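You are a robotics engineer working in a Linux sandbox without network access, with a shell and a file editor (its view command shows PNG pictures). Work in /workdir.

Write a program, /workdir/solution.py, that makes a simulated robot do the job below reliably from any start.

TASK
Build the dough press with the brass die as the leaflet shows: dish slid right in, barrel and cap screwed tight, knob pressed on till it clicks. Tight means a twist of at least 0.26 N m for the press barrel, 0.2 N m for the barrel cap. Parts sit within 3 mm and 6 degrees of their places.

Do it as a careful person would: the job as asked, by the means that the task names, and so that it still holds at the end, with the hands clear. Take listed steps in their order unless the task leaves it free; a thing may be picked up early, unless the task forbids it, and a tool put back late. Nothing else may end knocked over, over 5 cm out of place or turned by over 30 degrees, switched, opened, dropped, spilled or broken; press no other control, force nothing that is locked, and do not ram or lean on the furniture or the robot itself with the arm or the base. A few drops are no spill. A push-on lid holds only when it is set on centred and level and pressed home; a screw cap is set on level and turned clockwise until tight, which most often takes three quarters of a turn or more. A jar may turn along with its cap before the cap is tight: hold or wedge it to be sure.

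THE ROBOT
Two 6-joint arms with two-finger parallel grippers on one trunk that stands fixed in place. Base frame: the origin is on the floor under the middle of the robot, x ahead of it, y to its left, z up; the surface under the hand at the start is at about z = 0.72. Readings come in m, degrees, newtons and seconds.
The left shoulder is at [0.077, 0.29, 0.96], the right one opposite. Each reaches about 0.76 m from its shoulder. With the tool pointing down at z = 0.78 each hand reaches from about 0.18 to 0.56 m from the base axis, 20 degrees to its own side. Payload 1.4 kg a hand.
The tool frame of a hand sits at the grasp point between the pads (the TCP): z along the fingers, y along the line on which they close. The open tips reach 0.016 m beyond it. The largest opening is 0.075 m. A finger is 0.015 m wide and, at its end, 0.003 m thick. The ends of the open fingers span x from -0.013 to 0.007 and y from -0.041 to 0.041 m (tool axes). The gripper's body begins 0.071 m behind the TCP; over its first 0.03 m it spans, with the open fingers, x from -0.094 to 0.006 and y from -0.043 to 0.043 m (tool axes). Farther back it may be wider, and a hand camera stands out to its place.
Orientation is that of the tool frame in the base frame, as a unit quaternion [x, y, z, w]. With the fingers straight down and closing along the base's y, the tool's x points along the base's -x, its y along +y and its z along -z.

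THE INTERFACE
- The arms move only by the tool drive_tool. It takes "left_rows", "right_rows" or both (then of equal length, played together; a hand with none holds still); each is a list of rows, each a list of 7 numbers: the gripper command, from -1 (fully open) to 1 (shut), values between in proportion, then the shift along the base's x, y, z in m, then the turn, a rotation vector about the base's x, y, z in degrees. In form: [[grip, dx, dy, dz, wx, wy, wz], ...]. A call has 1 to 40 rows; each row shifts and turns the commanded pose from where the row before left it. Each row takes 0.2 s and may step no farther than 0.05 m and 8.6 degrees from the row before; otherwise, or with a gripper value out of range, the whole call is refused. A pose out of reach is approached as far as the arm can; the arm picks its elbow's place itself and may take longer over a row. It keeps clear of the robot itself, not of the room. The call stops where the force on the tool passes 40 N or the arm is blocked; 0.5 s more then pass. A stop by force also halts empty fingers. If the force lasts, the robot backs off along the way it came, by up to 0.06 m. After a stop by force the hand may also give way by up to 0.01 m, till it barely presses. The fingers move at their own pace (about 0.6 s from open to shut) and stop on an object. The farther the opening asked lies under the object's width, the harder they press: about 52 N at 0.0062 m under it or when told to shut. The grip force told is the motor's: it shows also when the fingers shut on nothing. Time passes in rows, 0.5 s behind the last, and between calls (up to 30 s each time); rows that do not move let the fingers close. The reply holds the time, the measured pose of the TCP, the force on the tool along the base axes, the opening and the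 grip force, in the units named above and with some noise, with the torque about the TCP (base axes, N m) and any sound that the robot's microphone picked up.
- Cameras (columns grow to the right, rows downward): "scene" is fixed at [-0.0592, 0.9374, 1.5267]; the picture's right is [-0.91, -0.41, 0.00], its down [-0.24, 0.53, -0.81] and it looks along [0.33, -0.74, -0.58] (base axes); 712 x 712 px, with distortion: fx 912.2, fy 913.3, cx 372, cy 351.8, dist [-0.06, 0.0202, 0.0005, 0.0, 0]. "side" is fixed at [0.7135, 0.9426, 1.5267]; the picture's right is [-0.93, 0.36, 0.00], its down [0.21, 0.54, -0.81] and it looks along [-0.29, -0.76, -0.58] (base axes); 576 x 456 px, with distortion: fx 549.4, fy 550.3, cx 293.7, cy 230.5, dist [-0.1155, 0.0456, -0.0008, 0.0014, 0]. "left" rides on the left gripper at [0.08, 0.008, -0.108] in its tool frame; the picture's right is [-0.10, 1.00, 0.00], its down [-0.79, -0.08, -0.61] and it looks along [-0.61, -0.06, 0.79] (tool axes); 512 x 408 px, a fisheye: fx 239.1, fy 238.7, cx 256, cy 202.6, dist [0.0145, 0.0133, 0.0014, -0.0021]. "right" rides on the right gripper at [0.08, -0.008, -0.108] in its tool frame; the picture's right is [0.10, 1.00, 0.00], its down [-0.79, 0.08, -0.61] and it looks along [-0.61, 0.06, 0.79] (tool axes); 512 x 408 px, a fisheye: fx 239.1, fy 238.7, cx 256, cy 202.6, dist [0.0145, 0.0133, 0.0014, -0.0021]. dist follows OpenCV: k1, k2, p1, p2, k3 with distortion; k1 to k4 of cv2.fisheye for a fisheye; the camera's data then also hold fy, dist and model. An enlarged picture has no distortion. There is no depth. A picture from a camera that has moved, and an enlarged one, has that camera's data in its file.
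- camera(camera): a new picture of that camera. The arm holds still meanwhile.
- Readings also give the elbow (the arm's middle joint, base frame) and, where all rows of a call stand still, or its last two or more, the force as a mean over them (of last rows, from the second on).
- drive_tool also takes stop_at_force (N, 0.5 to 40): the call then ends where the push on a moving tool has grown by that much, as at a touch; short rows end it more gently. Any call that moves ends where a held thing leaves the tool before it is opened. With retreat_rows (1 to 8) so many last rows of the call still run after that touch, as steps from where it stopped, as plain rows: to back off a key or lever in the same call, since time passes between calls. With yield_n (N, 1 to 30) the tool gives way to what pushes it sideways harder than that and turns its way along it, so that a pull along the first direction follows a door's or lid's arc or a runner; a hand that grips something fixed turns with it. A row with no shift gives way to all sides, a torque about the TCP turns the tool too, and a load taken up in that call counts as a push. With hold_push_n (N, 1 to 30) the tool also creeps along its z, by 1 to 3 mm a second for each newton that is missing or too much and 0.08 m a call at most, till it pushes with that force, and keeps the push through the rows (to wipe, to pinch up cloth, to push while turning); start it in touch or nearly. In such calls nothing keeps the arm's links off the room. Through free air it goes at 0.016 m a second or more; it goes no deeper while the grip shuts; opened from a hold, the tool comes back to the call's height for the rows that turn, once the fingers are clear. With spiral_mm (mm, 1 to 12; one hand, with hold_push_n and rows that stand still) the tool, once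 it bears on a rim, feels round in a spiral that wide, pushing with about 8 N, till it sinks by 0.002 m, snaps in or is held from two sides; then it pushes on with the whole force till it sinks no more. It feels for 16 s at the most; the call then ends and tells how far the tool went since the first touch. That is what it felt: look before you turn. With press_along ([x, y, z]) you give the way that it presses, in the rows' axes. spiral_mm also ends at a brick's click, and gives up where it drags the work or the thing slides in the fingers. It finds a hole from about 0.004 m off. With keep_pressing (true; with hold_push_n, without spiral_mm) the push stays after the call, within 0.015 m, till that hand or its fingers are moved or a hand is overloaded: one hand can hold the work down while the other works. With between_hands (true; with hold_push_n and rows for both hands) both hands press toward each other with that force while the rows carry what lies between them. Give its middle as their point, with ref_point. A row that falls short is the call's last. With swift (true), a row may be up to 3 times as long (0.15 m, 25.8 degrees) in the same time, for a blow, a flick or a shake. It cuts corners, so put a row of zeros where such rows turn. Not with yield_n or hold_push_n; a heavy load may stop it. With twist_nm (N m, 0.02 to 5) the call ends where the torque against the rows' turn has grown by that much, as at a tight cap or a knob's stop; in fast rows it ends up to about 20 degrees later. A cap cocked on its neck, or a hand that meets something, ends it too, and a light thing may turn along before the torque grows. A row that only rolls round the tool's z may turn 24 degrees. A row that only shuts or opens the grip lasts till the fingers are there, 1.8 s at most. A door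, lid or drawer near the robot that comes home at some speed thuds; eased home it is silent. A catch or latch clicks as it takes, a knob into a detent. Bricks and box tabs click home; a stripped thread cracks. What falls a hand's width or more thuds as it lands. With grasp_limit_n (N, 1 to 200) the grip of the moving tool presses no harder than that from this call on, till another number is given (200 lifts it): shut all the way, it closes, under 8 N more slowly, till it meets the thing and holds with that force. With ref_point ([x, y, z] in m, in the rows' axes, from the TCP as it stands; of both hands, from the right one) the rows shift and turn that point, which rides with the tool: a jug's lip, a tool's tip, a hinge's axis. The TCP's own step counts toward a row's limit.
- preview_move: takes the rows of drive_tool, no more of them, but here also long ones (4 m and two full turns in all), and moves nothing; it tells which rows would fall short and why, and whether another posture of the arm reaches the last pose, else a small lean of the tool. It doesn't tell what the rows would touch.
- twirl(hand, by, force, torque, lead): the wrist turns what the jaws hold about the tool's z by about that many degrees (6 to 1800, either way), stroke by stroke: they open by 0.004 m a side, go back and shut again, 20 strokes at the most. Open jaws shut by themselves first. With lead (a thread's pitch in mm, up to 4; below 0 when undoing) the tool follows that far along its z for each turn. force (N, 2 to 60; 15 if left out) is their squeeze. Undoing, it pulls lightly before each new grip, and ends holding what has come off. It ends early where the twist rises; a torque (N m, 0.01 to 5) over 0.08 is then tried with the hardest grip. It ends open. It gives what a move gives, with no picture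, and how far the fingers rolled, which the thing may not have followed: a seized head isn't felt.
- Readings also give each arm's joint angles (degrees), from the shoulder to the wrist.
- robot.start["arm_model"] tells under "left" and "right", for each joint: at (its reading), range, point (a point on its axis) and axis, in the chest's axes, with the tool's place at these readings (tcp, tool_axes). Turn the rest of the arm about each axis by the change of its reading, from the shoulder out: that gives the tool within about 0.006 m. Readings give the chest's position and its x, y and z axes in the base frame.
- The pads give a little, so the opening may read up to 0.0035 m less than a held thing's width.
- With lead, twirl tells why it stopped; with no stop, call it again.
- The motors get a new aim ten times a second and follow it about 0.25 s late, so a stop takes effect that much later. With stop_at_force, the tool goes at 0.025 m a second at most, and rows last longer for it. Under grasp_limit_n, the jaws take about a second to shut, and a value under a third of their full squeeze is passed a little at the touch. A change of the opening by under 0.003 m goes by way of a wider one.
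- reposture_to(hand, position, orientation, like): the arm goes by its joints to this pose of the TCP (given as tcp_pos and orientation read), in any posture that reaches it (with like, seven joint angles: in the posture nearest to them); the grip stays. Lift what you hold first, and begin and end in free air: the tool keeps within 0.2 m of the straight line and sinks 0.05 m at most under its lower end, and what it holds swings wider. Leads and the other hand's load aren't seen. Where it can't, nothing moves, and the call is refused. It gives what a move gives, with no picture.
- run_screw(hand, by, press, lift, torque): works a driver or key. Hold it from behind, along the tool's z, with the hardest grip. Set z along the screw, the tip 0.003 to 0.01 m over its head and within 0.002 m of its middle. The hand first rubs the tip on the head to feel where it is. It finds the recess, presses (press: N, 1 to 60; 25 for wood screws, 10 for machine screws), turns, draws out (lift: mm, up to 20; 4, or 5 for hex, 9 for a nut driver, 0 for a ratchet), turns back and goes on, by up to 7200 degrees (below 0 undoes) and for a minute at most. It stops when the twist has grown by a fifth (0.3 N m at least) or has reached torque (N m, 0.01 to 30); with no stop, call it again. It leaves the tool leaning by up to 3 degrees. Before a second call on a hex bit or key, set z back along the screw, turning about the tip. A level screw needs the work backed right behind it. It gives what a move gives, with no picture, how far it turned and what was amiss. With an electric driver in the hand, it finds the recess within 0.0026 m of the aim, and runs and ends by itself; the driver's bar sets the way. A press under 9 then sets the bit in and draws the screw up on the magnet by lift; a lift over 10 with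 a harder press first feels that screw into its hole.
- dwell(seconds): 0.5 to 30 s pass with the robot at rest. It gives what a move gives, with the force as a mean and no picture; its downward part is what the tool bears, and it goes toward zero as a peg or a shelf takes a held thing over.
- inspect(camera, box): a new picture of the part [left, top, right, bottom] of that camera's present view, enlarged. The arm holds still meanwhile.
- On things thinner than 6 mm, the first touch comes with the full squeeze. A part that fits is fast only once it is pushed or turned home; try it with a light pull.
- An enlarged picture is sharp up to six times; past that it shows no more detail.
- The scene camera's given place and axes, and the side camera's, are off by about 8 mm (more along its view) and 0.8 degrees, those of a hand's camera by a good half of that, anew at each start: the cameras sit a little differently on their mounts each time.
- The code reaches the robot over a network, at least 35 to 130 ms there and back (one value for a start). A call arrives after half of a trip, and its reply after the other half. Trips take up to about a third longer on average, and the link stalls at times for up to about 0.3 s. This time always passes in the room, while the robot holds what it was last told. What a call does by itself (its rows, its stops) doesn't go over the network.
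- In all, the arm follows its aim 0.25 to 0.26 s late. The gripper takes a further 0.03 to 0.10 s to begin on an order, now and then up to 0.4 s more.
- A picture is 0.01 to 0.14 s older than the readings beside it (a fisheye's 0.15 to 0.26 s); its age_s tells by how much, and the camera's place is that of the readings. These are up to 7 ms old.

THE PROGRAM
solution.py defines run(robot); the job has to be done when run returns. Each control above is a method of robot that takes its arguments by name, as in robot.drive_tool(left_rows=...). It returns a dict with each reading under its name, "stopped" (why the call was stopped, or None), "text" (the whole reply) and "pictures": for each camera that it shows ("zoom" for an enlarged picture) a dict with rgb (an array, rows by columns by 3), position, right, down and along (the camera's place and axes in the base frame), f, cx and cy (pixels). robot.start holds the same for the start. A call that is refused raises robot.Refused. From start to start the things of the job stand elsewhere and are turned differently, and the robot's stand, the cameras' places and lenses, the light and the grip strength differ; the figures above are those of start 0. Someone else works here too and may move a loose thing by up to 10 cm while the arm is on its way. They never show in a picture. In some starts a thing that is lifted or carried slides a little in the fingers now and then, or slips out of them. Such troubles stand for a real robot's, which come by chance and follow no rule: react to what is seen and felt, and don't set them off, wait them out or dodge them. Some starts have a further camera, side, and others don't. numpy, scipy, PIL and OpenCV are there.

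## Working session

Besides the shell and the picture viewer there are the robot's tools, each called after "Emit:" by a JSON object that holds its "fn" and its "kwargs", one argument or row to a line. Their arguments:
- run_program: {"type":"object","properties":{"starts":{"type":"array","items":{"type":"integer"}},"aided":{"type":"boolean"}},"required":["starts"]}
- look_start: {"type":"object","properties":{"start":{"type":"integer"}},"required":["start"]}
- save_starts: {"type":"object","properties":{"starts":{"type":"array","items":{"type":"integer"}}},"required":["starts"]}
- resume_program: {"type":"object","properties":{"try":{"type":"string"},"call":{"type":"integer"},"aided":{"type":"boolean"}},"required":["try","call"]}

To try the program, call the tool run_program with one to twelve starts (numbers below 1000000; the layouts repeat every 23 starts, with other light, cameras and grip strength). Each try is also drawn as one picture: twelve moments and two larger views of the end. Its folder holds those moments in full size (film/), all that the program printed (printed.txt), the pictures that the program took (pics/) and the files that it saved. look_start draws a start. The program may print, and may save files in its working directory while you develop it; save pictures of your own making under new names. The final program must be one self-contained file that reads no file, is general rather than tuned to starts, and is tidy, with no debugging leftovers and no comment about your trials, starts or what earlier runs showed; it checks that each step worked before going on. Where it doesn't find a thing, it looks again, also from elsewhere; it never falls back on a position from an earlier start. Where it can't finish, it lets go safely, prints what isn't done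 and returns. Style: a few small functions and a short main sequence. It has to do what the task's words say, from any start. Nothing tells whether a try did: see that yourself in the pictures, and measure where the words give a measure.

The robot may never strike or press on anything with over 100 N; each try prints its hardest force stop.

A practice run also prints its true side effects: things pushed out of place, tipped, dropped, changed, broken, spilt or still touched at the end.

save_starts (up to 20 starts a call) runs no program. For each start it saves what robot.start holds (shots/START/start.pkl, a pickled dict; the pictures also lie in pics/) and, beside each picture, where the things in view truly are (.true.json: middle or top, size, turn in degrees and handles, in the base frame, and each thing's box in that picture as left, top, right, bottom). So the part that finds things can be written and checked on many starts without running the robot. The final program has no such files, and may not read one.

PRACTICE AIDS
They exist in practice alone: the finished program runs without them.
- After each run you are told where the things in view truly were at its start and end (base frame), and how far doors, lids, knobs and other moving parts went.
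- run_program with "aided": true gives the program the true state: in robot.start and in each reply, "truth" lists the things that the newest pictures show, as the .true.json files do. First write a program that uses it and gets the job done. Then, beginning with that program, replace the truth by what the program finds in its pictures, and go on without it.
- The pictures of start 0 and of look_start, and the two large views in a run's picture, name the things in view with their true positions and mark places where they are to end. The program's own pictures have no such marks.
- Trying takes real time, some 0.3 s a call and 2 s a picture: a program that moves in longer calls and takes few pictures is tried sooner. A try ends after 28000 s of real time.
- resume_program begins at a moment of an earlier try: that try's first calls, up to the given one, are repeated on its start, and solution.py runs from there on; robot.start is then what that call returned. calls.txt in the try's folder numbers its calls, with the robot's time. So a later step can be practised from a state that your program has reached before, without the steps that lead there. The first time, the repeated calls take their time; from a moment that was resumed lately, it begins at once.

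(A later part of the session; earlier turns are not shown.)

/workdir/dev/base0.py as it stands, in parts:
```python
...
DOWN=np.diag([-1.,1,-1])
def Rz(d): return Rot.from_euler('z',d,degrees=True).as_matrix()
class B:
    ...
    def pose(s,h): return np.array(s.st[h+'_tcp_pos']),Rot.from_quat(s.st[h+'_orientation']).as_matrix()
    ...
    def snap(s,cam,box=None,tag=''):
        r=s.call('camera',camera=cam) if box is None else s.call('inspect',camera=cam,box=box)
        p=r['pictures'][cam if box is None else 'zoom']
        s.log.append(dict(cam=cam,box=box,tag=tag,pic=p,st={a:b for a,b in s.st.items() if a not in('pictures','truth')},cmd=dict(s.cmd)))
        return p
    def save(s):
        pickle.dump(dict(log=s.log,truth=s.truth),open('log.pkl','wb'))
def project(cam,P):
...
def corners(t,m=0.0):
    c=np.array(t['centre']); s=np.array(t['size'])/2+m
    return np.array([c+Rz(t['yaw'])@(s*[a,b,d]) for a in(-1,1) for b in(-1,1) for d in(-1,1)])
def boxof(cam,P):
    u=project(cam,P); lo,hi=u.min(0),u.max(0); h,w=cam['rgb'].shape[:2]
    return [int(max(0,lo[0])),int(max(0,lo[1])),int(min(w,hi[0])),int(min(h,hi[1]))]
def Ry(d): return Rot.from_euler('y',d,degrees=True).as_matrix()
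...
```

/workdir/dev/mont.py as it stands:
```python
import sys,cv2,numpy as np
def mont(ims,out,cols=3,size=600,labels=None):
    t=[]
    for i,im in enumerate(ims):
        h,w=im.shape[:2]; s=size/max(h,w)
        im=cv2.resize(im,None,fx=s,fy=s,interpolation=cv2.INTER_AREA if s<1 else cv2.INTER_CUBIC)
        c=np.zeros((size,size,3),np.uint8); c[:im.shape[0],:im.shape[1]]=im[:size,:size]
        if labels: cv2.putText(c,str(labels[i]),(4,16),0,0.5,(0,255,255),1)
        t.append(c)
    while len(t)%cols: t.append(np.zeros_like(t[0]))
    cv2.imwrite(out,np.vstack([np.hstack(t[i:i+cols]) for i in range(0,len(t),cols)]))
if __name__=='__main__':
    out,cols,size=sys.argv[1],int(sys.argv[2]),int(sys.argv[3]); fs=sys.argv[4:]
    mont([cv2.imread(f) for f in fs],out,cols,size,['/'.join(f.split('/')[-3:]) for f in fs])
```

View /workdir/v/a.png

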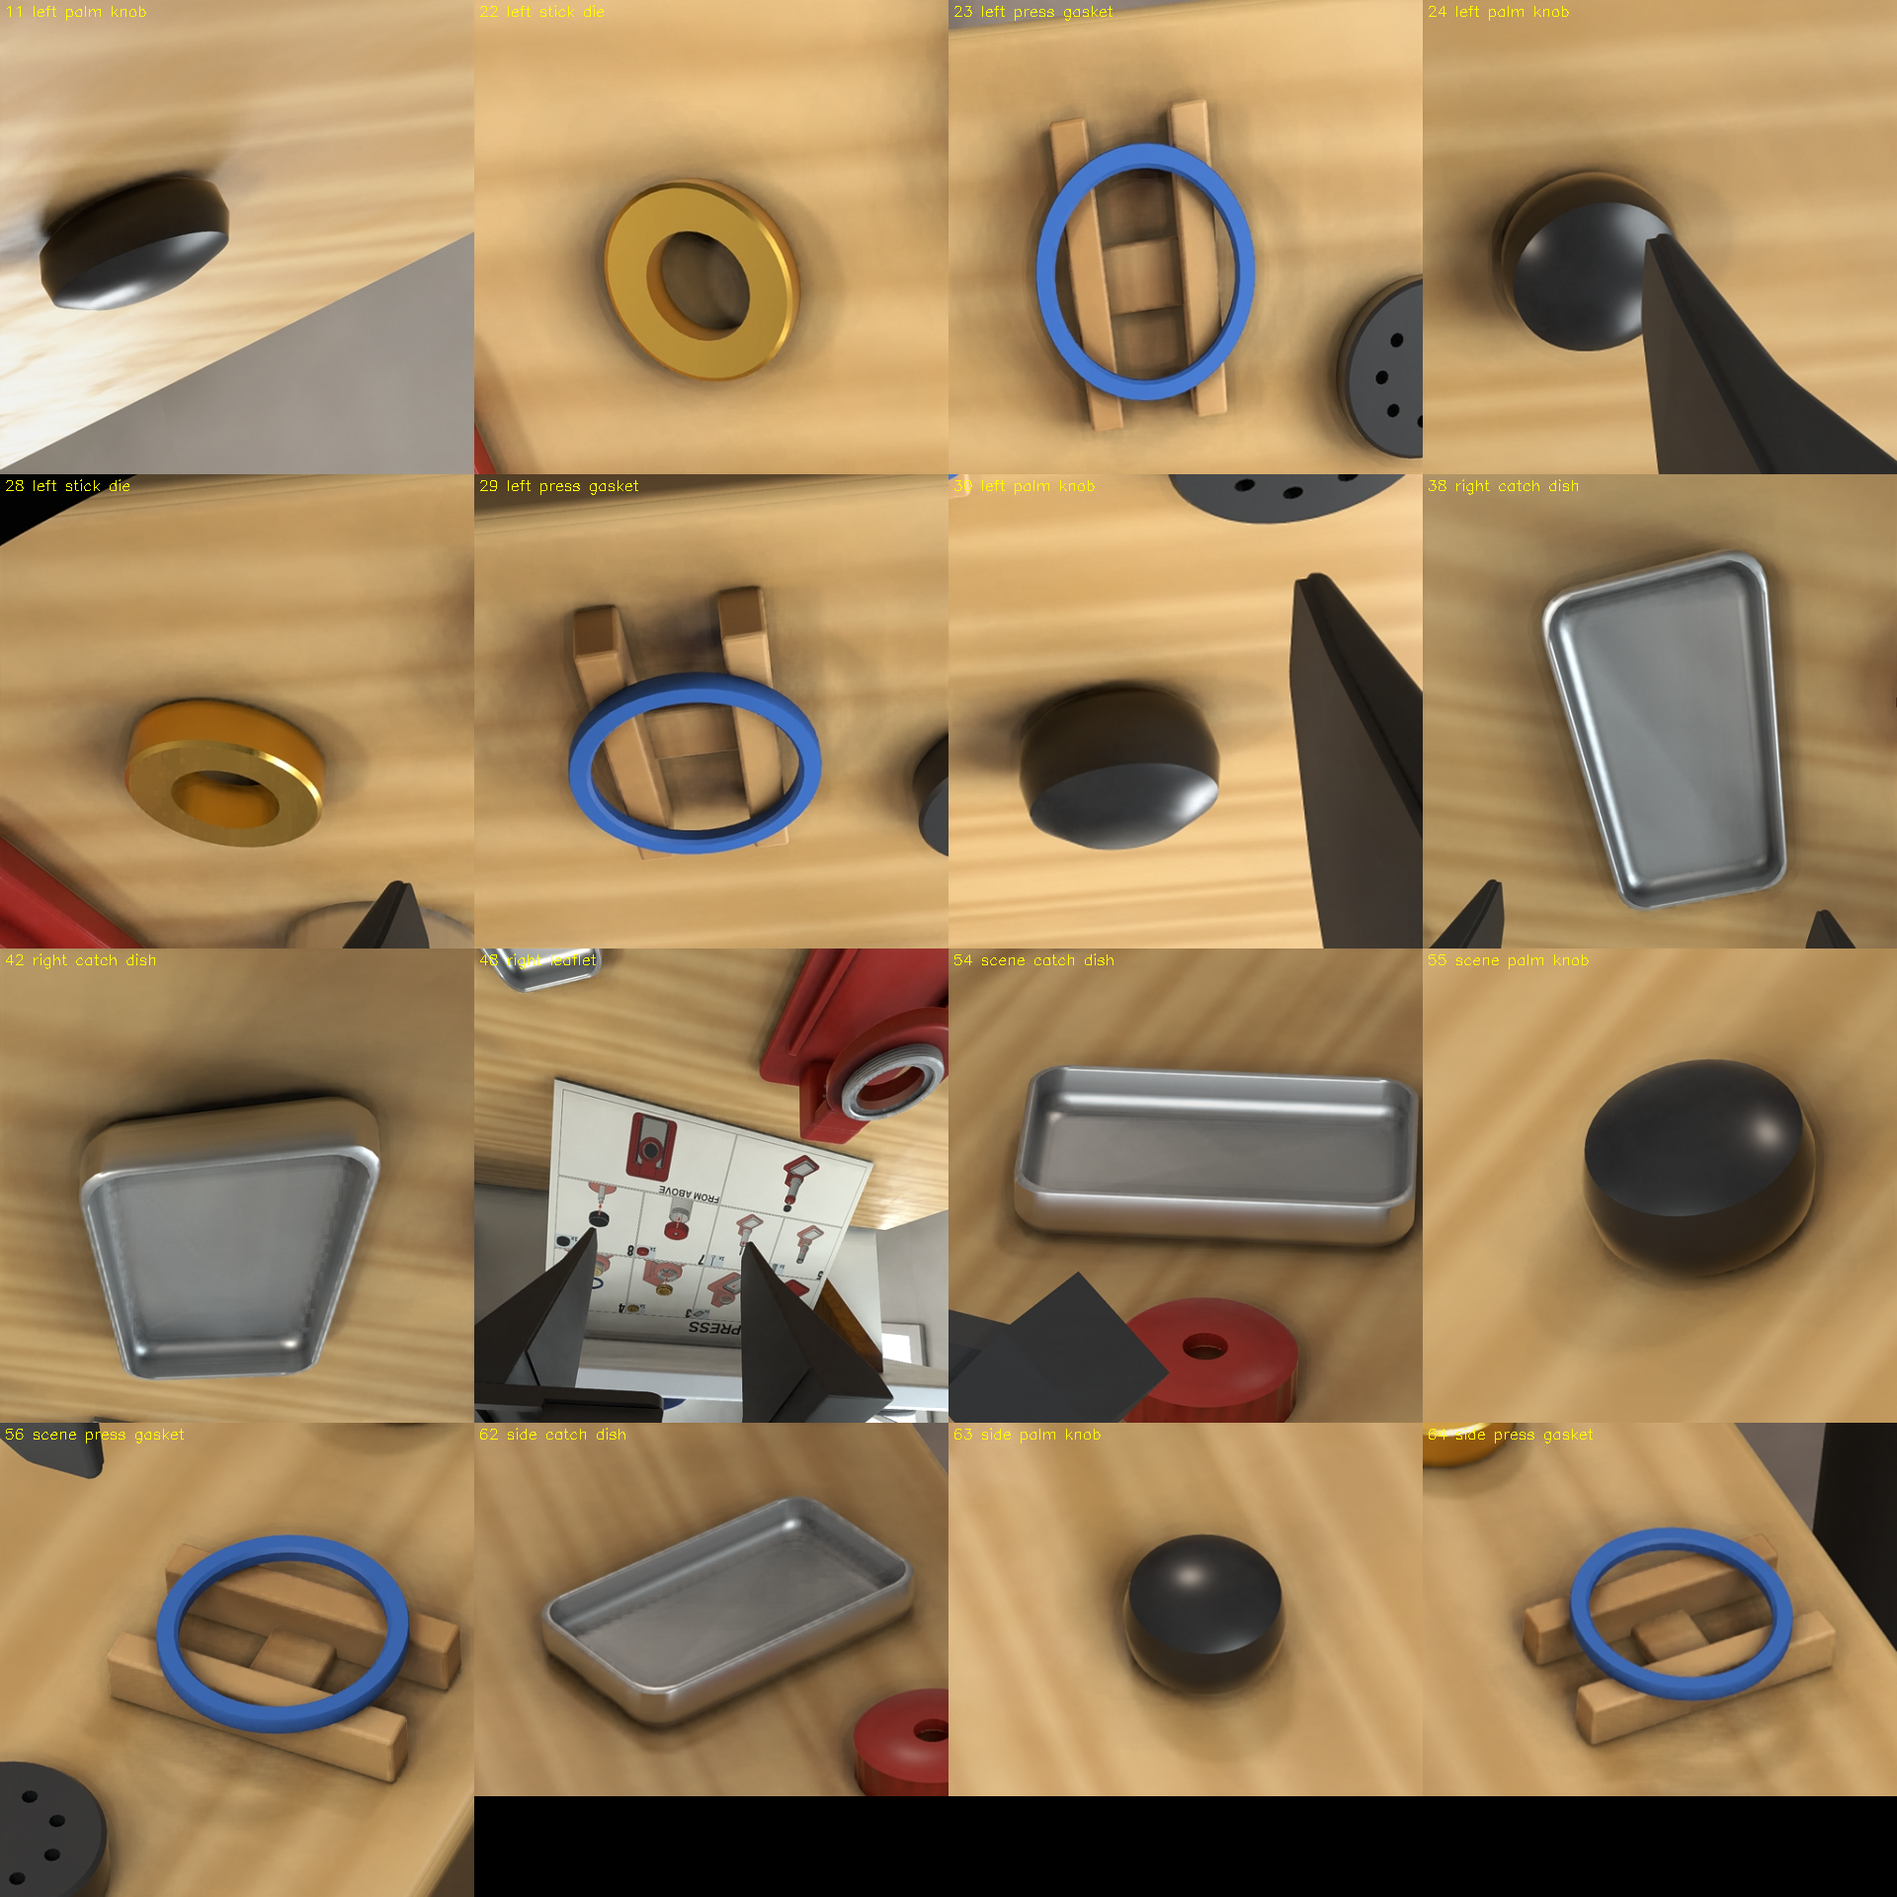

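```bash
cd /workdir; cat > dev/fit0.py <<'E'
import sys,json,cv2,pickle,numpy as np
sys.path.insert(0,'/workdir/dev')
from base0 import *
from mont import mont
from scipy.optimize import least_squares
from scipy.ndimage import map_coordinates, gaussian_filter1d
def ring(r,z,y=0,n=72):
    a=np.arange(n)*2*np.pi/n; return np.c_[r*np.cos(a),y+r*np.sin(a),np.full(n,z)]
def slab(hx,hy,r,z,y=0):
    p=ring(r,z,n=40)@Rz(4.5).T; p[:,0]+=np.sign(p[:,0])*(hx-r); p[:,1]+=np.sign(p[:,1])*(hy-r)+y; return p
def outline(cam,P,step=5):
    u=project(cam,P); h=cv2.convexHull(u.astype(np.float32),returnPoints=False)[:,0]
    h=np.r_[h,h[0]]; seg=np.diff(u[h],axis=0); L=np.linalg.norm(seg,axis=1); s=np.r_[0,np.cumsum(L)]
    t=np.arange(0,s[-1],step); k=np.searchsorted(s,t,side='right')-1; w=((t-s[k])/L[k])
    n=np.c_[seg[k,1],-seg[k,0]]/L[k,None]
    return h[k],h[k+1],w,n
def feats(rgb):
    x=np.log(rgb.astype(np.float32)+10)
    return dict(red=x[...,0]-x[...,1],yellow=x[...,1]-x[...,2],light=x.mean(2),dark=-x.mean(2),steel=x[...,2]-x[...,0])
def search(F,u,n,W,thr):
    s=np.arange(-W-2,W+2.01,0.5); t=np.c_[-n[:,1],n[:,0]]
    prof=0
    for o in(-1.5,0,1.5):
        q=u[:,None]+s[None,:,None]*n[:,None]+o*t[:,None]
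        prof=prof+map_coordinates(F,[q[...,1],q[...,0]],order=1,mode='nearest')/3
    g=-gaussian_filter1d(prof,1.6,axis=1,order=1)[:,4:-4]*2; s=s[4:-4]
    i=np.clip((g*(1-0.3*(s/W)**2)).argmax(1),1,len(s)-2); r=np.arange(len(u))
    a,b,c=g[r,i-1],g[r,i],g[r,i+1]
    d=s[i]+0.5*np.clip(0.5*(a-c)/np.minimum(a-2*b+c,-1e-9),-1,1)
    h,w=F.shape
    ok=(b>thr)&(u[:,0]>2)&(u[:,1]>2)&(u[:,0]<w-3)&(u[:,1]<h-3)&(abs(d)<W-0.6)
    return d,ok
def moved(cam,x,about):
    R=Rot.from_rotvec(x[3:]).as_matrix(); c=dict(cam)
    c['position']=about+R@(np.array(cam['position'])-about)+x[:3]
    for k in('right','down','along'): c[k]=R@np.array(cam[k])
    return c
def draw(cam,curves,scale=2):
    im=cv2.resize(cam['rgb'][...,::-1].copy(),None,fx=scale,fy=scale,interpolation=cv2.INTER_CUBIC)
    for P in curves:
        a,b,w,n=outline(cam,P,3); u=project(cam,P[a]*(1-w[:,None])+P[b]*w[:,None])
        for p in (u+0.5)*scale-0.5:
            if np.abs(p).max()<5000: cv2.circle(im,(int(round(p[0]*16)),int(round(p[1]*16))),10,(0,255,0),-1,cv2.LINE_AA,4)
    return im
E
cat > dev/standfit.py <<'E'
from fit0 import *
D=pickle.load(open('runs/006_start0/log.pkl','rb')); L=D['log']; T=D['truth']
t=T['press stand']; o=np.array([*t['centre'][:2],0.72]); R=Rz(t['yaw'])
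names=['pr','ph','pe','yn','rn','rb','rh','zh1','zh0','cx','cy','zc','zb']
d0=np.array([12,10,2,4,24.5,16.5,33,75,62,20,72,75,81.])
def model(d):
    pr,ph,pe,yn,rn,rb,rh,zh1,zh0,cx,cy,zc,zb=d/1e3
    plate=np.vstack([slab(.06-pe,.08-pe,pr-pe,0),slab(.06,.08,pr,pe),slab(.06,.08,pr,ph-pe),slab(.06-.3*pe,.08-.3*pe,pr-.3*pe,ph-.3*pe),slab(.06-pe,.08-pe,pr-pe,ph)])
    neck=np.vstack([ring(rn,zh1,yn),ring(rn,.084,yn)])
    col=np.vstack([slab(cx,.011,.003,.01,cy-.011),slab(cx,.011,.003,zc-.001,cy-.011)])
    head=np.vstack([ring(rh,zh1-.001,yn),ring(rh,zh0,yn)])
    return [(plate,'red',1),(neck,'red',-1),(col,'red',1),(head,'red',1),(ring(rb,zb,yn),'red',1)]
idx=[1,5,8,13,16,18,33,35,58]
cams=[L[i]['pic'] for i in idx]; Fs=[feats(c['rgb']) for c in cams]
X=np.zeros((len(idx),6)); d=d0.copy()
for it,W in enumerate([40,30,20,12,8,6,5,4,3,3,3]):
    obs=[]
    for j,c in enumerate(cams):
        cm=moved(c,X[j],o)
        for m,(P,f,sg) in enumerate(model(d)):
            if it<3 and m>1: continue
            P=P@R.T+o; a,b,w,n=outline(cm,P,4); u=project(cm,P[a]*(1-w[:,None])+P[b]*w[:,None])
            e,ok=search(sg*Fs[j][f],u,n,W,0.12)
            obs.append((j,m,a[ok],b[ok],w[ok,None],n[ok],(u+e[:,None]*n)[ok]))
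    def res(z):
        M=[P@R.T+o for P,_,_ in model(z[:len(d)] if it>2 else d)]; x=z[len(d):].reshape(-1,6); C=[moved(c,x[j],o) for j,c in enumerate(cams)]
        return np.concatenate([((project(C[j],M[m][a]*(1-w)+M[m][b]*w)-u)*n).sum(1) for j,m,a,b,w,n,u in obs if len(a)]+[(z[:len(d)]-d0)*0.1])
    s=least_squares(res,np.r_[d,X.ravel()],loss='cauchy',f_scale=W/6,x_scale=np.r_[np.ones(len(d)),np.tile([1e-3]*3+[.01]*3,len(idx))],max_nfev=10)
    d=s.x[:len(d)]; X=s.x[len(d):].reshape(-1,6); print(W,np.median(abs(s.fun)).round(2),dict(zip(names,d.round(2).tolist())))
for j,i in enumerate(idx):
    c=moved(cams[j],X[j],o); print(i,L[i]['cam'],'dpos',np.round((c['position']-cams[j]['position'])*1e3,1),'rot',np.degrees(X[j,3:]).round(2),'at stand',np.round(X[j,:3]*1e3,1),L[i]['st'].get(L[i]['cam']+'_joint angles'))
mont([draw(moved(c,X[j],o),[P@R.T+o for P,_,_ in model(d)]) for j,c in enumerate(cams)],'v/a.png',3,660)
E
python3 dev/standfit.py
```

```text
40 1.53 {'pr': 12.0, 'ph': 10.0, 'pe': 2.0, 'yn': 4.0, 'rn': 24.5, 'rb': 16.5, 'rh': 33.0, 'zh1': 75.0, 'zh0': 62.0, 'cx': 20.0, 'cy': 72.0, 'zc': 75.0, 'zb': 81.0}
30 0.6 {'pr': 12.0, 'ph': 10.0, 'pe': 2.0, 'yn': 4.0, 'rn': 24.5, 'rb': 16.5, 'rh': 33.0, 'zh1': 75.0, 'zh0': 62.0, 'cx': 20.0, 'cy': 72.0, 'zc': 75.0, 'zb': 81.0}
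20 0.42 {'pr': 12.0, 'ph': 10.0, 'pe': 2.0, 'yn': 4.0, 'rn': 24.5, 'rb': 16.5, 'rh': 33.0, 'zh1': 75.0, 'zh0': 62.0, 'cx': 20.0, 'cy': 72.0, 'zc': 75.0, 'zb': 81.0}
12 0.44 {'pr': 14.04, 'ph': 11.25, 'pe': 2.54, 'yn': 5.47, 'rn': 25.01, 'rb': 16.66, 'rh': 33.22, 'zh1': 74.77, 'zh0': 61.33, 'cx': 21.42, 'cy': 73.52, 'zc': 71.59, 'zb': 80.61}
8 0.28 {'pr': 13.99, 'ph': 10.67, 'pe': 1.97, 'yn': 5.06, 'rn': 24.97, 'rb': 16.8, 'rh': 33.25, 'zh1': 74.85, 'zh0': 61.53, 'cx': 21.43, 'cy': 72.88, 'zc': 71.74, 'zb': 81.28}
6 0.19 {'pr': 13.99, 'ph': 11.08, 'pe': 2.03, 'yn': 5.05, 'rn': 24.99, 'rb': 16.84, 'rh': 33.36, 'zh1': 75.01, 'zh0': 61.81, 'cx': 21.41, 'cy': 72.55, 'zc': 72.3, 'zb': 81.42}
5 0.18 {'pr': 14.05, 'ph': 11.26, 'pe': 2.11, 'yn': 5.05, 'rn': 25.01, 'rb': 16.85, 'rh': 33.38, 'zh1': 75.07, 'zh0': 61.89, 'cx': 21.42, 'cy': 72.49, 'zc': 72.42, 'zb': 81.46}
4 0.16 {'pr': 14.1, 'ph': 11.55, 'pe': 2.3, 'yn': 4.97, 'rn': 25.02, 'rb': 16.86, 'rh': 33.34, 'zh1': 75.17, 'zh0': 61.98, 'cx': 21.44, 'cy': 72.36, 'zc': 72.6, 'zb': 81.5}
3 0.15 {'pr': 14.13, 'ph': 11.85, 'pe': 2.48, 'yn': 4.9, 'rn': 25.04, 'rb': 16.87, 'rh': 33.36, 'zh1': 75.28, 'zh0': 62.11, 'cx': 21.45, 'cy': 72.19, 'zc': 72.88, 'zb': 81.55}
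3 0.15 {'pr': 14.13, 'ph': 11.85, 'pe': 2.48, 'yn': 4.88, 'rn': 25.04, 'rb': 16.87, 'rh': 33.37, 'zh1': 75.28, 'zh0': 62.12, 'cx': 21.46, 'cy': 72.16, 'zc': 72.9, 'zb': 81.55}
3 0.15 {'pr': 14.13, 'ph': 11.84, 'pe': 2.47, 'yn': 4.88, 'rn': 25.04, 'rb': 16.87, 'rh': 33.36, 'zh1': 75.28, 'zh0': 62.11, 'cx': 21.45, 'cy': 72.17, 'zc': 72.89, 'zb': 81.55}
1 left dpos [3.2 0.5 1.8] rot [3.32 0.26 0.57] at stand [ 2.  17.   1.5] [31.8, 43.0, 0.0, 67.7, 69.0, 90.2, 31.7]
5 left dpos [ 2.6  3.2 -0.7] rot [ 2.79 -0.15  1.41] at stand [ 3.2 18.1 -0.3] [43.8, 13.7, 0.0, 113.5, 30.4, 110.0, 39.6]
8 left dpos [ 4.5  4.7 -1.9] rot [ 2.47 -0.57  1.58] at stand [ 6.  17.3  0.3] [54.8, 9.4, 0.0, 134.2, 7.7, 124.7, 45.6]
13 left dpos [ 3.3 -2.3  7. ] rot [ 3.37 -0.61  0.34] at stand [ 6.6 14.   3.6] [36.7, 47.0, 0.0, 60.4, 72.9, 90.4, -23.3]
16 left dpos [ 4.7 -1.   6.8] rot [ 3.05 -0.79  0.54] at stand [ 9.1 13.1  2.9] [39.8, 40.2, 0.0, 72.7, 67.6, 90.5, -69.8]
18 left dpos [ 0.2 -1.9 -3.1] rot [3.22 0.61 0.11] at stand [-2.7 13.2 -0.2] [28.2, 38.5, 0.0, 75.7, 66.2, 89.4, 77.6]
33 right dpos [ 5.5 -5.4 -9.9] rot [0.23 0.73 1.35] at stand [  1.   -2.2 -10.9] [40.5, 63.9, 0.0, 28.2, 87.7, 89.7, 40.6]
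35 right dpos [ 3.   3.7 -7.8] rot [-0.64 -0.3   1.8 ] at stand [-1.6  2.5 -9.6] [38.5, 29.2, 0.0, 89.7, 39.6, 77.1, -28.7]
58 side dpos [2.1 6.4 4.6] rot [-0.22 -0.38 -0.07] at stand [6.4 3.7 5.9] None
```

View /workdir/v/a.png

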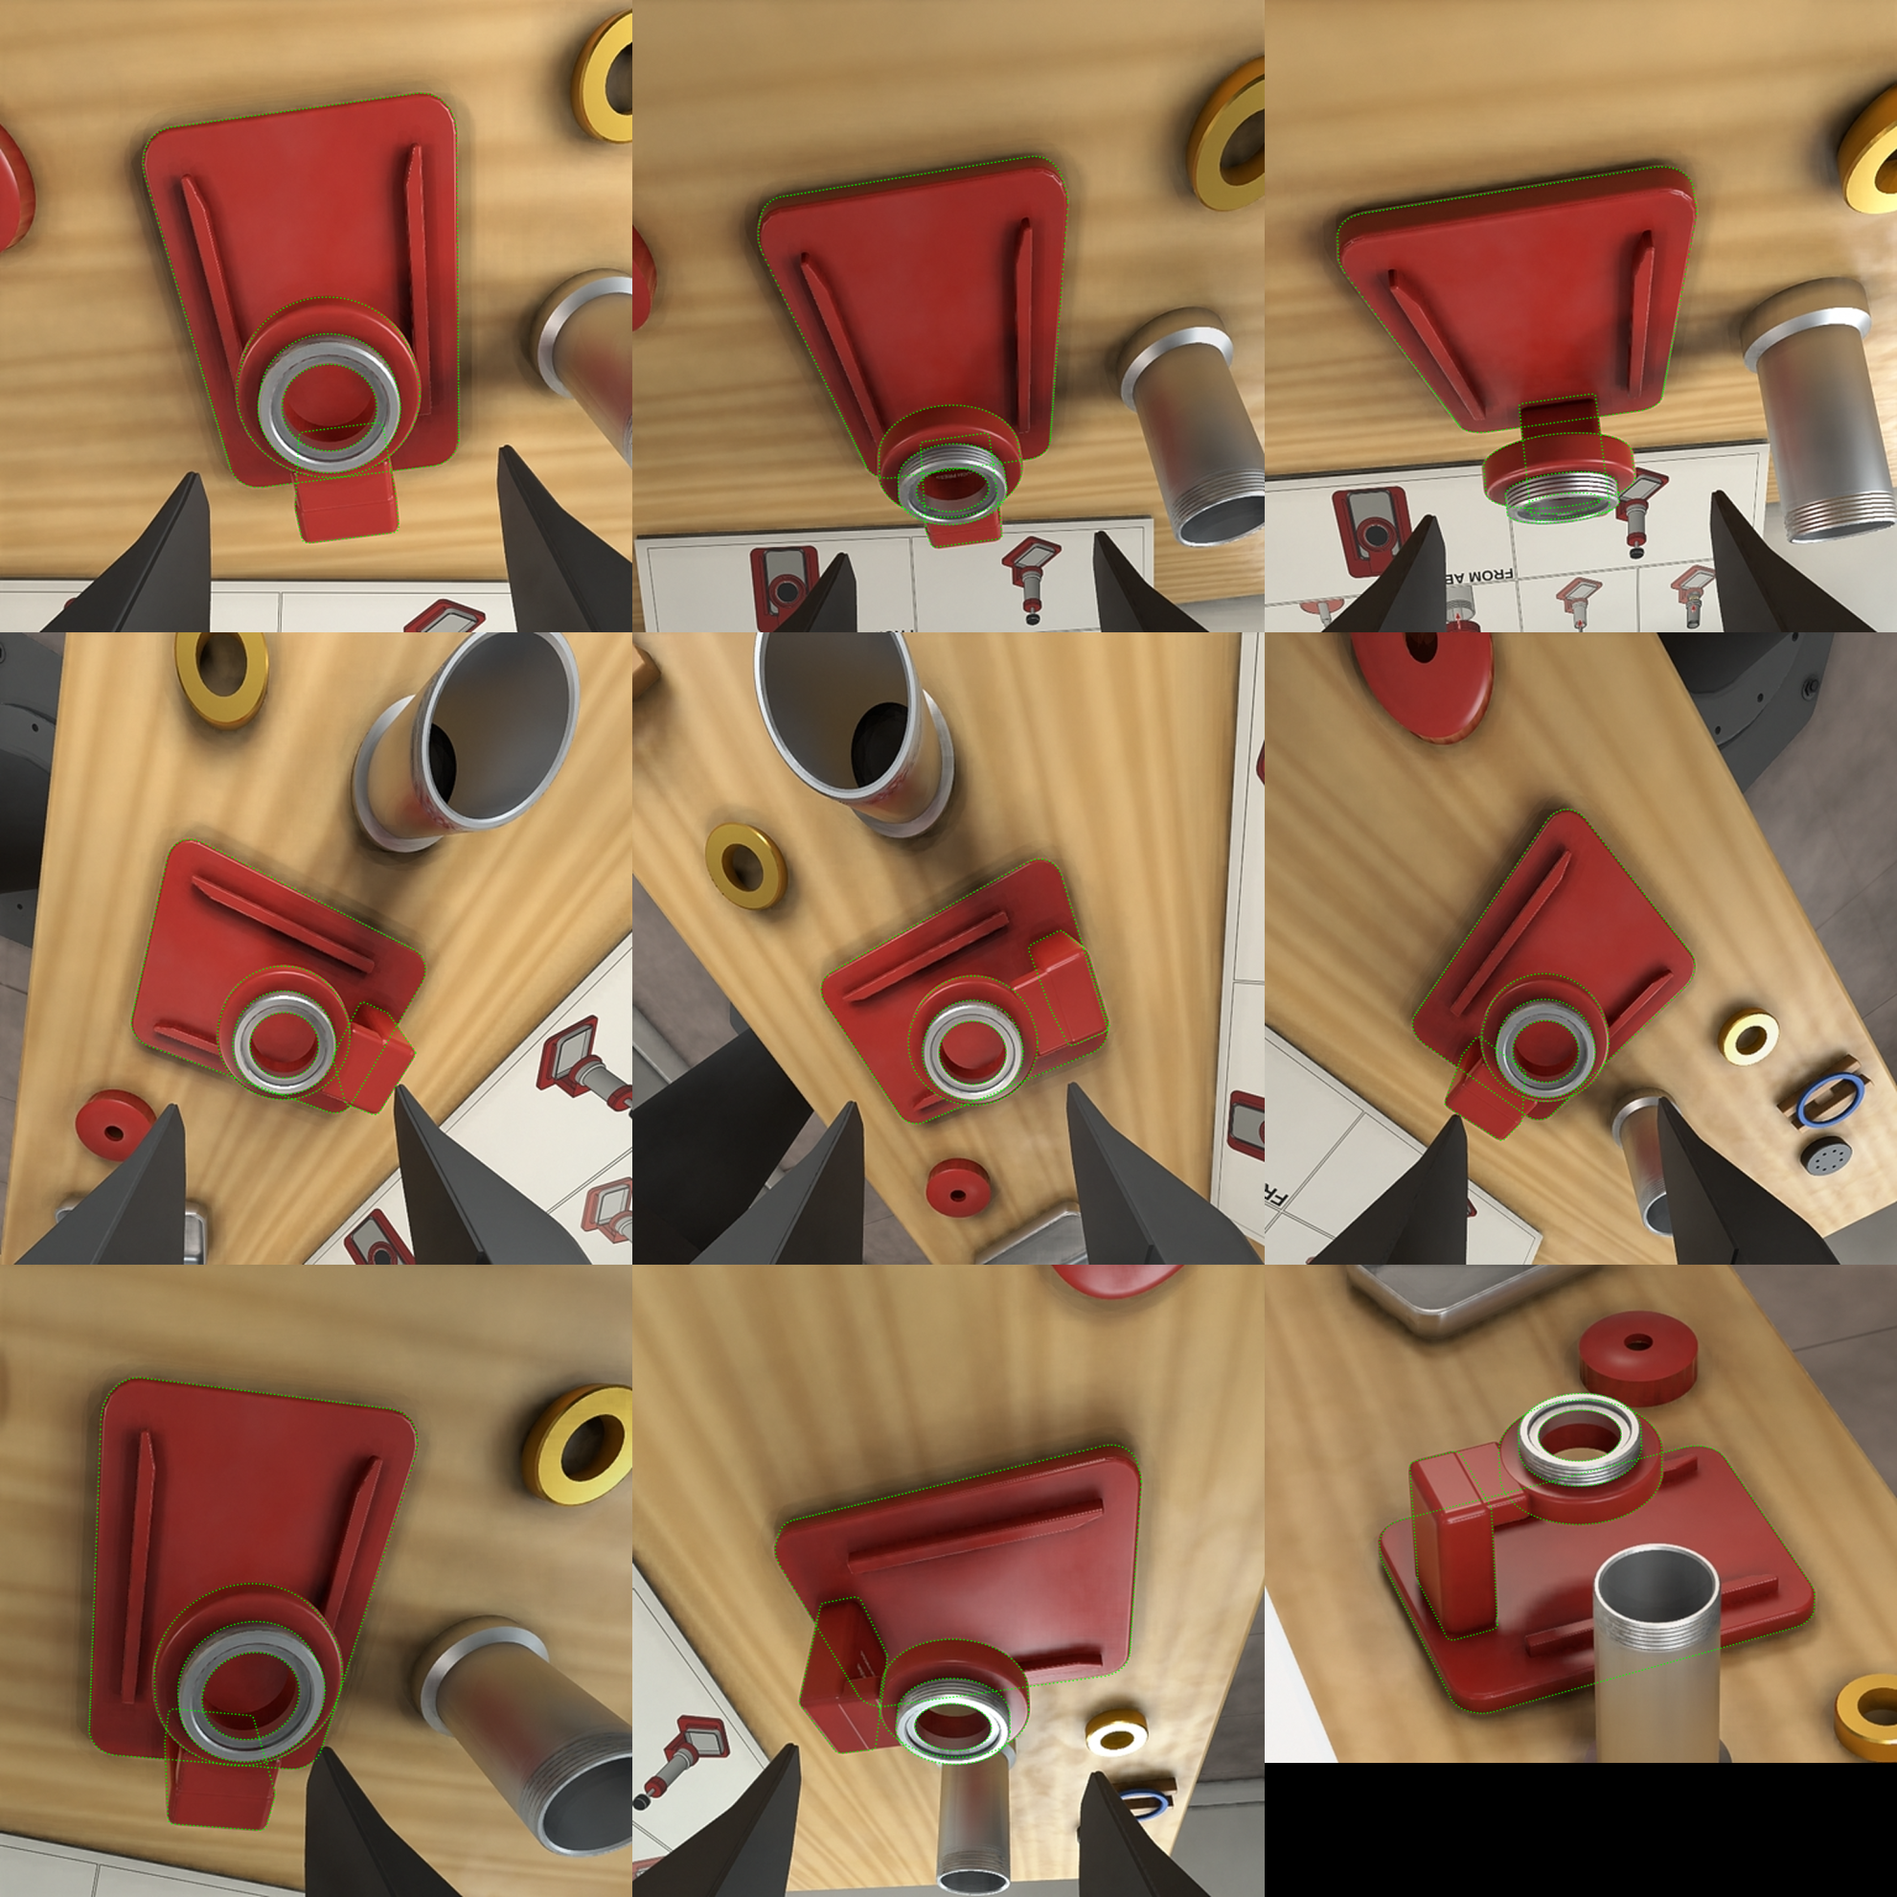

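```bash
cd /workdir; cat >> dev/base0.py <<'E'
UP=np.array([0,0,1.])
def unit(v): return v/np.linalg.norm(v)
def chain(h,p,R):
    base=np.array([0.06,0.3 if h=='left' else -0.3,0.96]); x,y,z=R.T
    W=p-0.1666*z-0.0435*x
    er=unit((W-base)*[1,1,0]); et=np.cross(UP,er); d=unit(z-(z@et)*et); a5=np.cross(d,et)
    P4=W-0.074*d; S=base+0.02*er; v=P4-S; D=np.linalg.norm(v); L1,L2=0.264,0.2522
    c=np.clip((L1**2+D**2-L2**2)/(2*L1*D),-1,1); q2=np.arctan2(v@er,v[2])-np.arccos(c)
    E=S+L1*(np.sin(q2)*er+np.cos(q2)*UP); fa=np.arctan2((P4-E)@er,(P4-E)[2]); phi=np.arctan2(d@er,-d[2])
    q=np.degrees([np.arctan2(er[1],er[0]),q2,fa-q2,np.pi-phi-fa,np.arcsin(z@et),np.arctan2(y@a5,x@a5)])
    q[2]+=13.77;q[3]-=13.77
    return q,D,np.array([base,S,E,P4,W,W]),np.array([UP,et,et,et,a5,z])
def reach_ok(h,p,R):
    q,D,_,_=chain(h,p,R); return D<0.505 and abs(q[3])<84 and abs(q[4])<80 and abs(q[5])<112 and q[2]<165 and q[1]>-60
def tool(yaw,lean): return Rz(yaw)@Ry(-lean)@DOWN
E
cat > dev/t.py <<'E'
from fit0 import *
D=pickle.load(open('runs/006_start0/log.pkl','rb')); L=D['log']
for l in L:
    if l['tag']=='full' and l['cam'] in('left','right'):
        h=l['cam']; p=np.array(l['st'][h+'_tcp_pos']); R=Rot.from_quat(l['st'][h+'_orientation']).as_matrix()
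        q,Dd,P,A=chain(h,p,R); c=l['pic']; Rc=np.array([c['right'],c['down'],c['along']]).T
        print(h,q.round(1),l['st'][h+'_joint angles'],round(Dd,3),(P[2]-l['st'][h+'_elbow']).round(4),(R.T@(c['position']-p)).round(4),Rot.from_matrix(R.T@Rc).as_rotvec(degrees=True).round(2))
for i in range(6):
    d=pickle.load(open(f'shots/{i}/start.pkl','rb'))
    for h in('left','right'):
        c=d[h]; p=np.array(d[h+'_tcp_pos']); R=Rot.from_quat(d[h+'_orientation']).as_matrix();Rc=np.array([c['right'],c['down'],c['along']]).T
        print(i,h,c['f'],c['cx'],c['cy'],c['rgb'].shape,(R.T@(c['position']-p)).round(4),Rot.from_matrix(R.T@Rc).as_rotvec(degrees=True).round(2),d['arm_model'][h]['point'][0])
E
python3 dev/t.py
```

```text
left [ -31.8   42.9   67.8   69.     0.2 -148.3] [31.8, 43.0, 0.0, 67.7, 69.0, 90.2, 31.7] 0.46 [-0.0001 -0.0023  0.002 ] [ 0.0804  0.0073 -0.1064] [-28.53 -31.39  91.88]
left [ -43.9   13.7  113.6   30.4   19.9 -140.3] [43.8, 13.7, 0.0, 113.5, 30.4, 110.0, 39.6] 0.333 [0.0013 0.0007 0.001 ] [ 0.0812  0.0077 -0.1069] [-28.51 -31.47  91.93]
left [ -54.8    9.4  134.3    7.6   34.7 -134.4] [54.8, 9.4, 0.0, 134.2, 7.7, 124.7, 45.6] 0.256 [-0.0007  0.0024  0.0015] [ 0.0812  0.0076 -0.1073] [-28.47 -31.39  91.89]
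left [-36.6  46.9  60.6  72.8   0.3 156.7] [36.7, 47.0, 0.0, 60.4, 72.9, 90.4, -23.3] 0.474 [0.0003 0.0011 0.0006] [ 0.0798  0.0072 -0.1064] [-28.46 -31.26  91.95]
left [-39.7  40.2  72.7  67.6   0.5 110.1] [39.8, 40.2, 0.0, 72.7, 67.6, 90.5, -69.8] 0.449 [ 0.0008  0.0004 -0.0013] [ 0.0795  0.0072 -0.1064] [-28.32 -31.32  91.83]
left [ -28.2   38.6   75.6   66.3   -0.6 -102.4] [28.2, 38.5, 0.0, 75.7, 66.2, 89.4, 77.6] 0.443 [ 0.0002 -0.0026  0.0027] [ 0.0807  0.0085 -0.1065] [-28.5  -31.56  91.87]
left [  -6.2   23.    99.5   58.7   -0.  -173.8] [6.2, 23.1, 0.0, 99.4, 58.6, 90.0, 6.3] 0.379 [-0.0013  0.0013 -0.0013] [ 0.0805  0.0073 -0.106 ] [-28.54 -31.39  91.85]
left [  -5.9  -16.   161.8    5.2    2.6 -174.8] [5.8, -15.8, 0.0, 161.7, 5.1, 92.6, 5.2] 0.142 [ 0.001  -0.0019  0.0009] [ 0.0811  0.0074 -0.1065] [-28.49 -31.39  91.9 ]
right [ 40.6  63.6  28.7  87.5   0.3 139.3] [40.5, 63.9, 0.0, 28.2, 87.7, 89.7, 40.6] 0.512 [-0.0018 -0.0006  0.0029] [ 0.0802 -0.0066 -0.1071] [-30.54 -27.68  81.12]
right [  38.4   29.1   89.8   39.5   13.  -151.2] [38.5, 29.2, 0.0, 89.7, 39.6, 77.1, -28.7] 0.407 [ 0.0011 -0.002  -0.0001] [ 0.0791 -0.0074 -0.1074] [-30.54 -27.83  81.2 ]
right [ 16.9  28.3  98.7  52.    0.2 163.3] [17.0, 28.5, 0.0, 98.4, 52.2, 89.9, 16.7] 0.381 [-0.0015  0.001   0.0016] [ 0.0796 -0.0065 -0.1077] [-30.58 -27.79  81.18]
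right [ 19.1 -14.4 159.5  -1.2 -11.4 164.4] [19.1, -14.3, 0.0, 159.4, -1.2, 101.4, 15.6] 0.152 [-0.0007  0.0017 -0.0007] [ 0.08   -0.0066 -0.108 ] [-30.62 -27.79  81.1 ]
right [-5.100e+00  3.810e+01  6.970e+01  7.420e+01  1.000e-01 -1.753e+02] [-5.0, 38.3, 0.0, 69.4, 74.4, 90.0, -4.7] 0.456 [-0.0036 -0.0023  0.002 ] [ 0.0797 -0.0069 -0.108 ] [-30.57 -27.68  81.2 ]
right [ 41.4  10.2 111.   23.5 -26.5 147.1] [41.3, 10.3, 0.0, 110.8, 23.6, 116.4, 32.9] 0.341 [-0.0008  0.0009  0.0004] [ 0.0796 -0.0069 -0.1079] [-30.48 -27.7   81.3 ]Traceback (most recent call last):
  File "/workdir/dev/t.py", line 11, in <module>
    c=d[h]; p=np.array(d[h+'_tcp_pos']); R=Rot.from_quat(d[h+'_orientation']).as_matrix();Rc=np.array([c['right'],c['down'],c['along']]).T
      ~^^^
KeyError: 'left'
```

```bash
cd /workdir; sed -i 's/a5=np.cross(d,et)/a5=np.cross(et,d)/' dev/base0.py; sed -i "s/c=d\[h\];/c=d['pictures'][h];/" dev/t.py; python3 dev/t.py | tail -14
cat dev/base0.py > solution.py; cat >> solution.py <<'E'
def run(robot):
    b=B(robot); T=b.truth; rng=np.random.default_rng(int(T['press stand']['centre'][0]*1000))
    c=np.array(T['press stand']['centre'])
    def go(h,p,R):
        pm,Rm=b.pose(h)
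        if np.linalg.norm(pm-b.cmd[h][0])>0.008: b.cmd[h]=(pm,Rm)
        r=b.go(h,p,R,step=0.04,rs=8,still=2)
        if np.linalg.norm(b.pose(h)[0]-p)>0.008: print(r['text'])
    for h,s in(('left',1),('right',-1)):
        go(h,[0.25,0.42*s,0.98],DOWN)
    for h,s in(('left',1),('right',-1)):
        b.grip[h]=1; go(h,[0.25,0.42*s,0.98],DOWN); b.snap(h,[216,150,296,230],tag='shut')
        b.grip[h]=-1; go(h,[0.25,0.42*s,0.98],DOWN); b.snap(h,[176,110,336,270],tag='open')
        n=0
        for k in range(20000):
            p=c+rng.uniform([-0.16,-0.2,0.13],[0.04,0.2,0.24]); az=np.degrees(np.arctan2(p[1]-0.3*s,p[0]-0.06))
            R=tool(az+rng.uniform(-70,70),rng.uniform(0,45))
            if not reach_ok(h,p,R) or chain(h,p,R)[1]<0.25: continue
            cam=dict(b.r.start['pictures'][h]); p0=np.array(b.r.start[h+'_tcp_pos']); R0=Rot.from_quat(b.r.start[h+'_orientation']).as_matrix()
            cam['position']=p+R@R0.T@(cam['position']-p0)
            for a in('right','down','along'): cam[a]=R@R0.T@cam[a]
            u=project(cam,corners(T['press stand']))
            if u[:,1].min()<5 or u[:,1].max()>225 or abs(u[:,0]-256).max()>170: continue
            go(h,p,R)
            cam=dict(cam)
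            b.snap(h,boxof(cam,corners(T['press stand'],0.012)),tag='stand'); n+=1
            if n==16: break
        go(h,[0.25,0.42*s,0.98],DOWN)
    b.save()
E
```

```text
right [-5.1 38.1 69.7 74.2  0.1  4.7] [-5.0, 38.3, 0.0, 69.4, 74.4, 90.0, -4.7] 0.456 [-0.0036 -0.0023  0.002 ] [ 0.0797 -0.0069 -0.108 ] [-30.57 -27.68  81.2 ]
right [ 41.4  10.2 111.   23.5 -26.5 -32.9] [41.3, 10.3, 0.0, 110.8, 23.6, 116.4, 32.9] 0.341 [-0.0008  0.0009  0.0004] [ 0.0796 -0.0069 -0.1079] [-30.48 -27.7   81.3 ]
0 left 239.1 256.0 202.6 (408, 512, 3) [ 0.0805  0.0075 -0.1063] [-28.52 -31.39  91.92] [0.06, 0.3, -0.0409]
0 right 239.1 256.0 202.6 (408, 512, 3) [ 0.08   -0.007  -0.1077] [-30.7  -27.79  81.24] [0.06, -0.3, -0.0409]
1 left 239.1 256.0 202.6 (408, 512, 3) [ 0.0799  0.0073 -0.1059] [-28.4  -31.4   91.77] [0.06, 0.3, -0.0409]
1 right 239.1 256.0 202.6 (408, 512, 3) [ 0.0806 -0.007  -0.1077] [-30.56 -27.8   81.06] [0.06, -0.3, -0.0409]
2 left 239.1 256.0 202.6 (408, 512, 3) [ 0.0797  0.0085 -0.106 ] [-28.47 -31.25  91.74] [0.06, 0.3, -0.0409]
2 right 239.1 256.0 202.6 (408, 512, 3) [ 0.079  -0.0086 -0.1077] [-30.51 -27.64  81.02] [0.06, -0.3, -0.0409]
3 left 239.1 256.0 202.6 (408, 512, 3) [ 0.0789  0.0075 -0.1062] [-28.45 -31.34  91.6 ] [0.06, 0.3, -0.0409]
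3 right 239.1 256.0 202.6 (408, 512, 3) [ 0.0803 -0.0081 -0.1076] [-30.55 -27.64  80.93] [0.06, -0.3, -0.0409]
4 left 239.1 256.0 202.6 (408, 512, 3) [ 0.0796  0.007  -0.1064] [-28.41 -31.19  91.82] [0.06, 0.3, -0.0409]
4 right 239.1 256.0 202.6 (408, 512, 3) [ 0.0809 -0.0075 -0.1079] [-30.54 -27.58  81.18] [0.06, -0.3, -0.0409]
5 left 239.1 256.0 202.6 (408, 512, 3) [ 0.0798  0.0085 -0.106 ] [-28.45 -31.28  91.79] [0.06, 0.3, -0.0409]
5 right 239.1 256.0 202.6 (408, 512, 3) [ 0.079  -0.009  -0.1079] [-30.58 -27.67  81.13] [0.06, -0.3, -0.0409]
```

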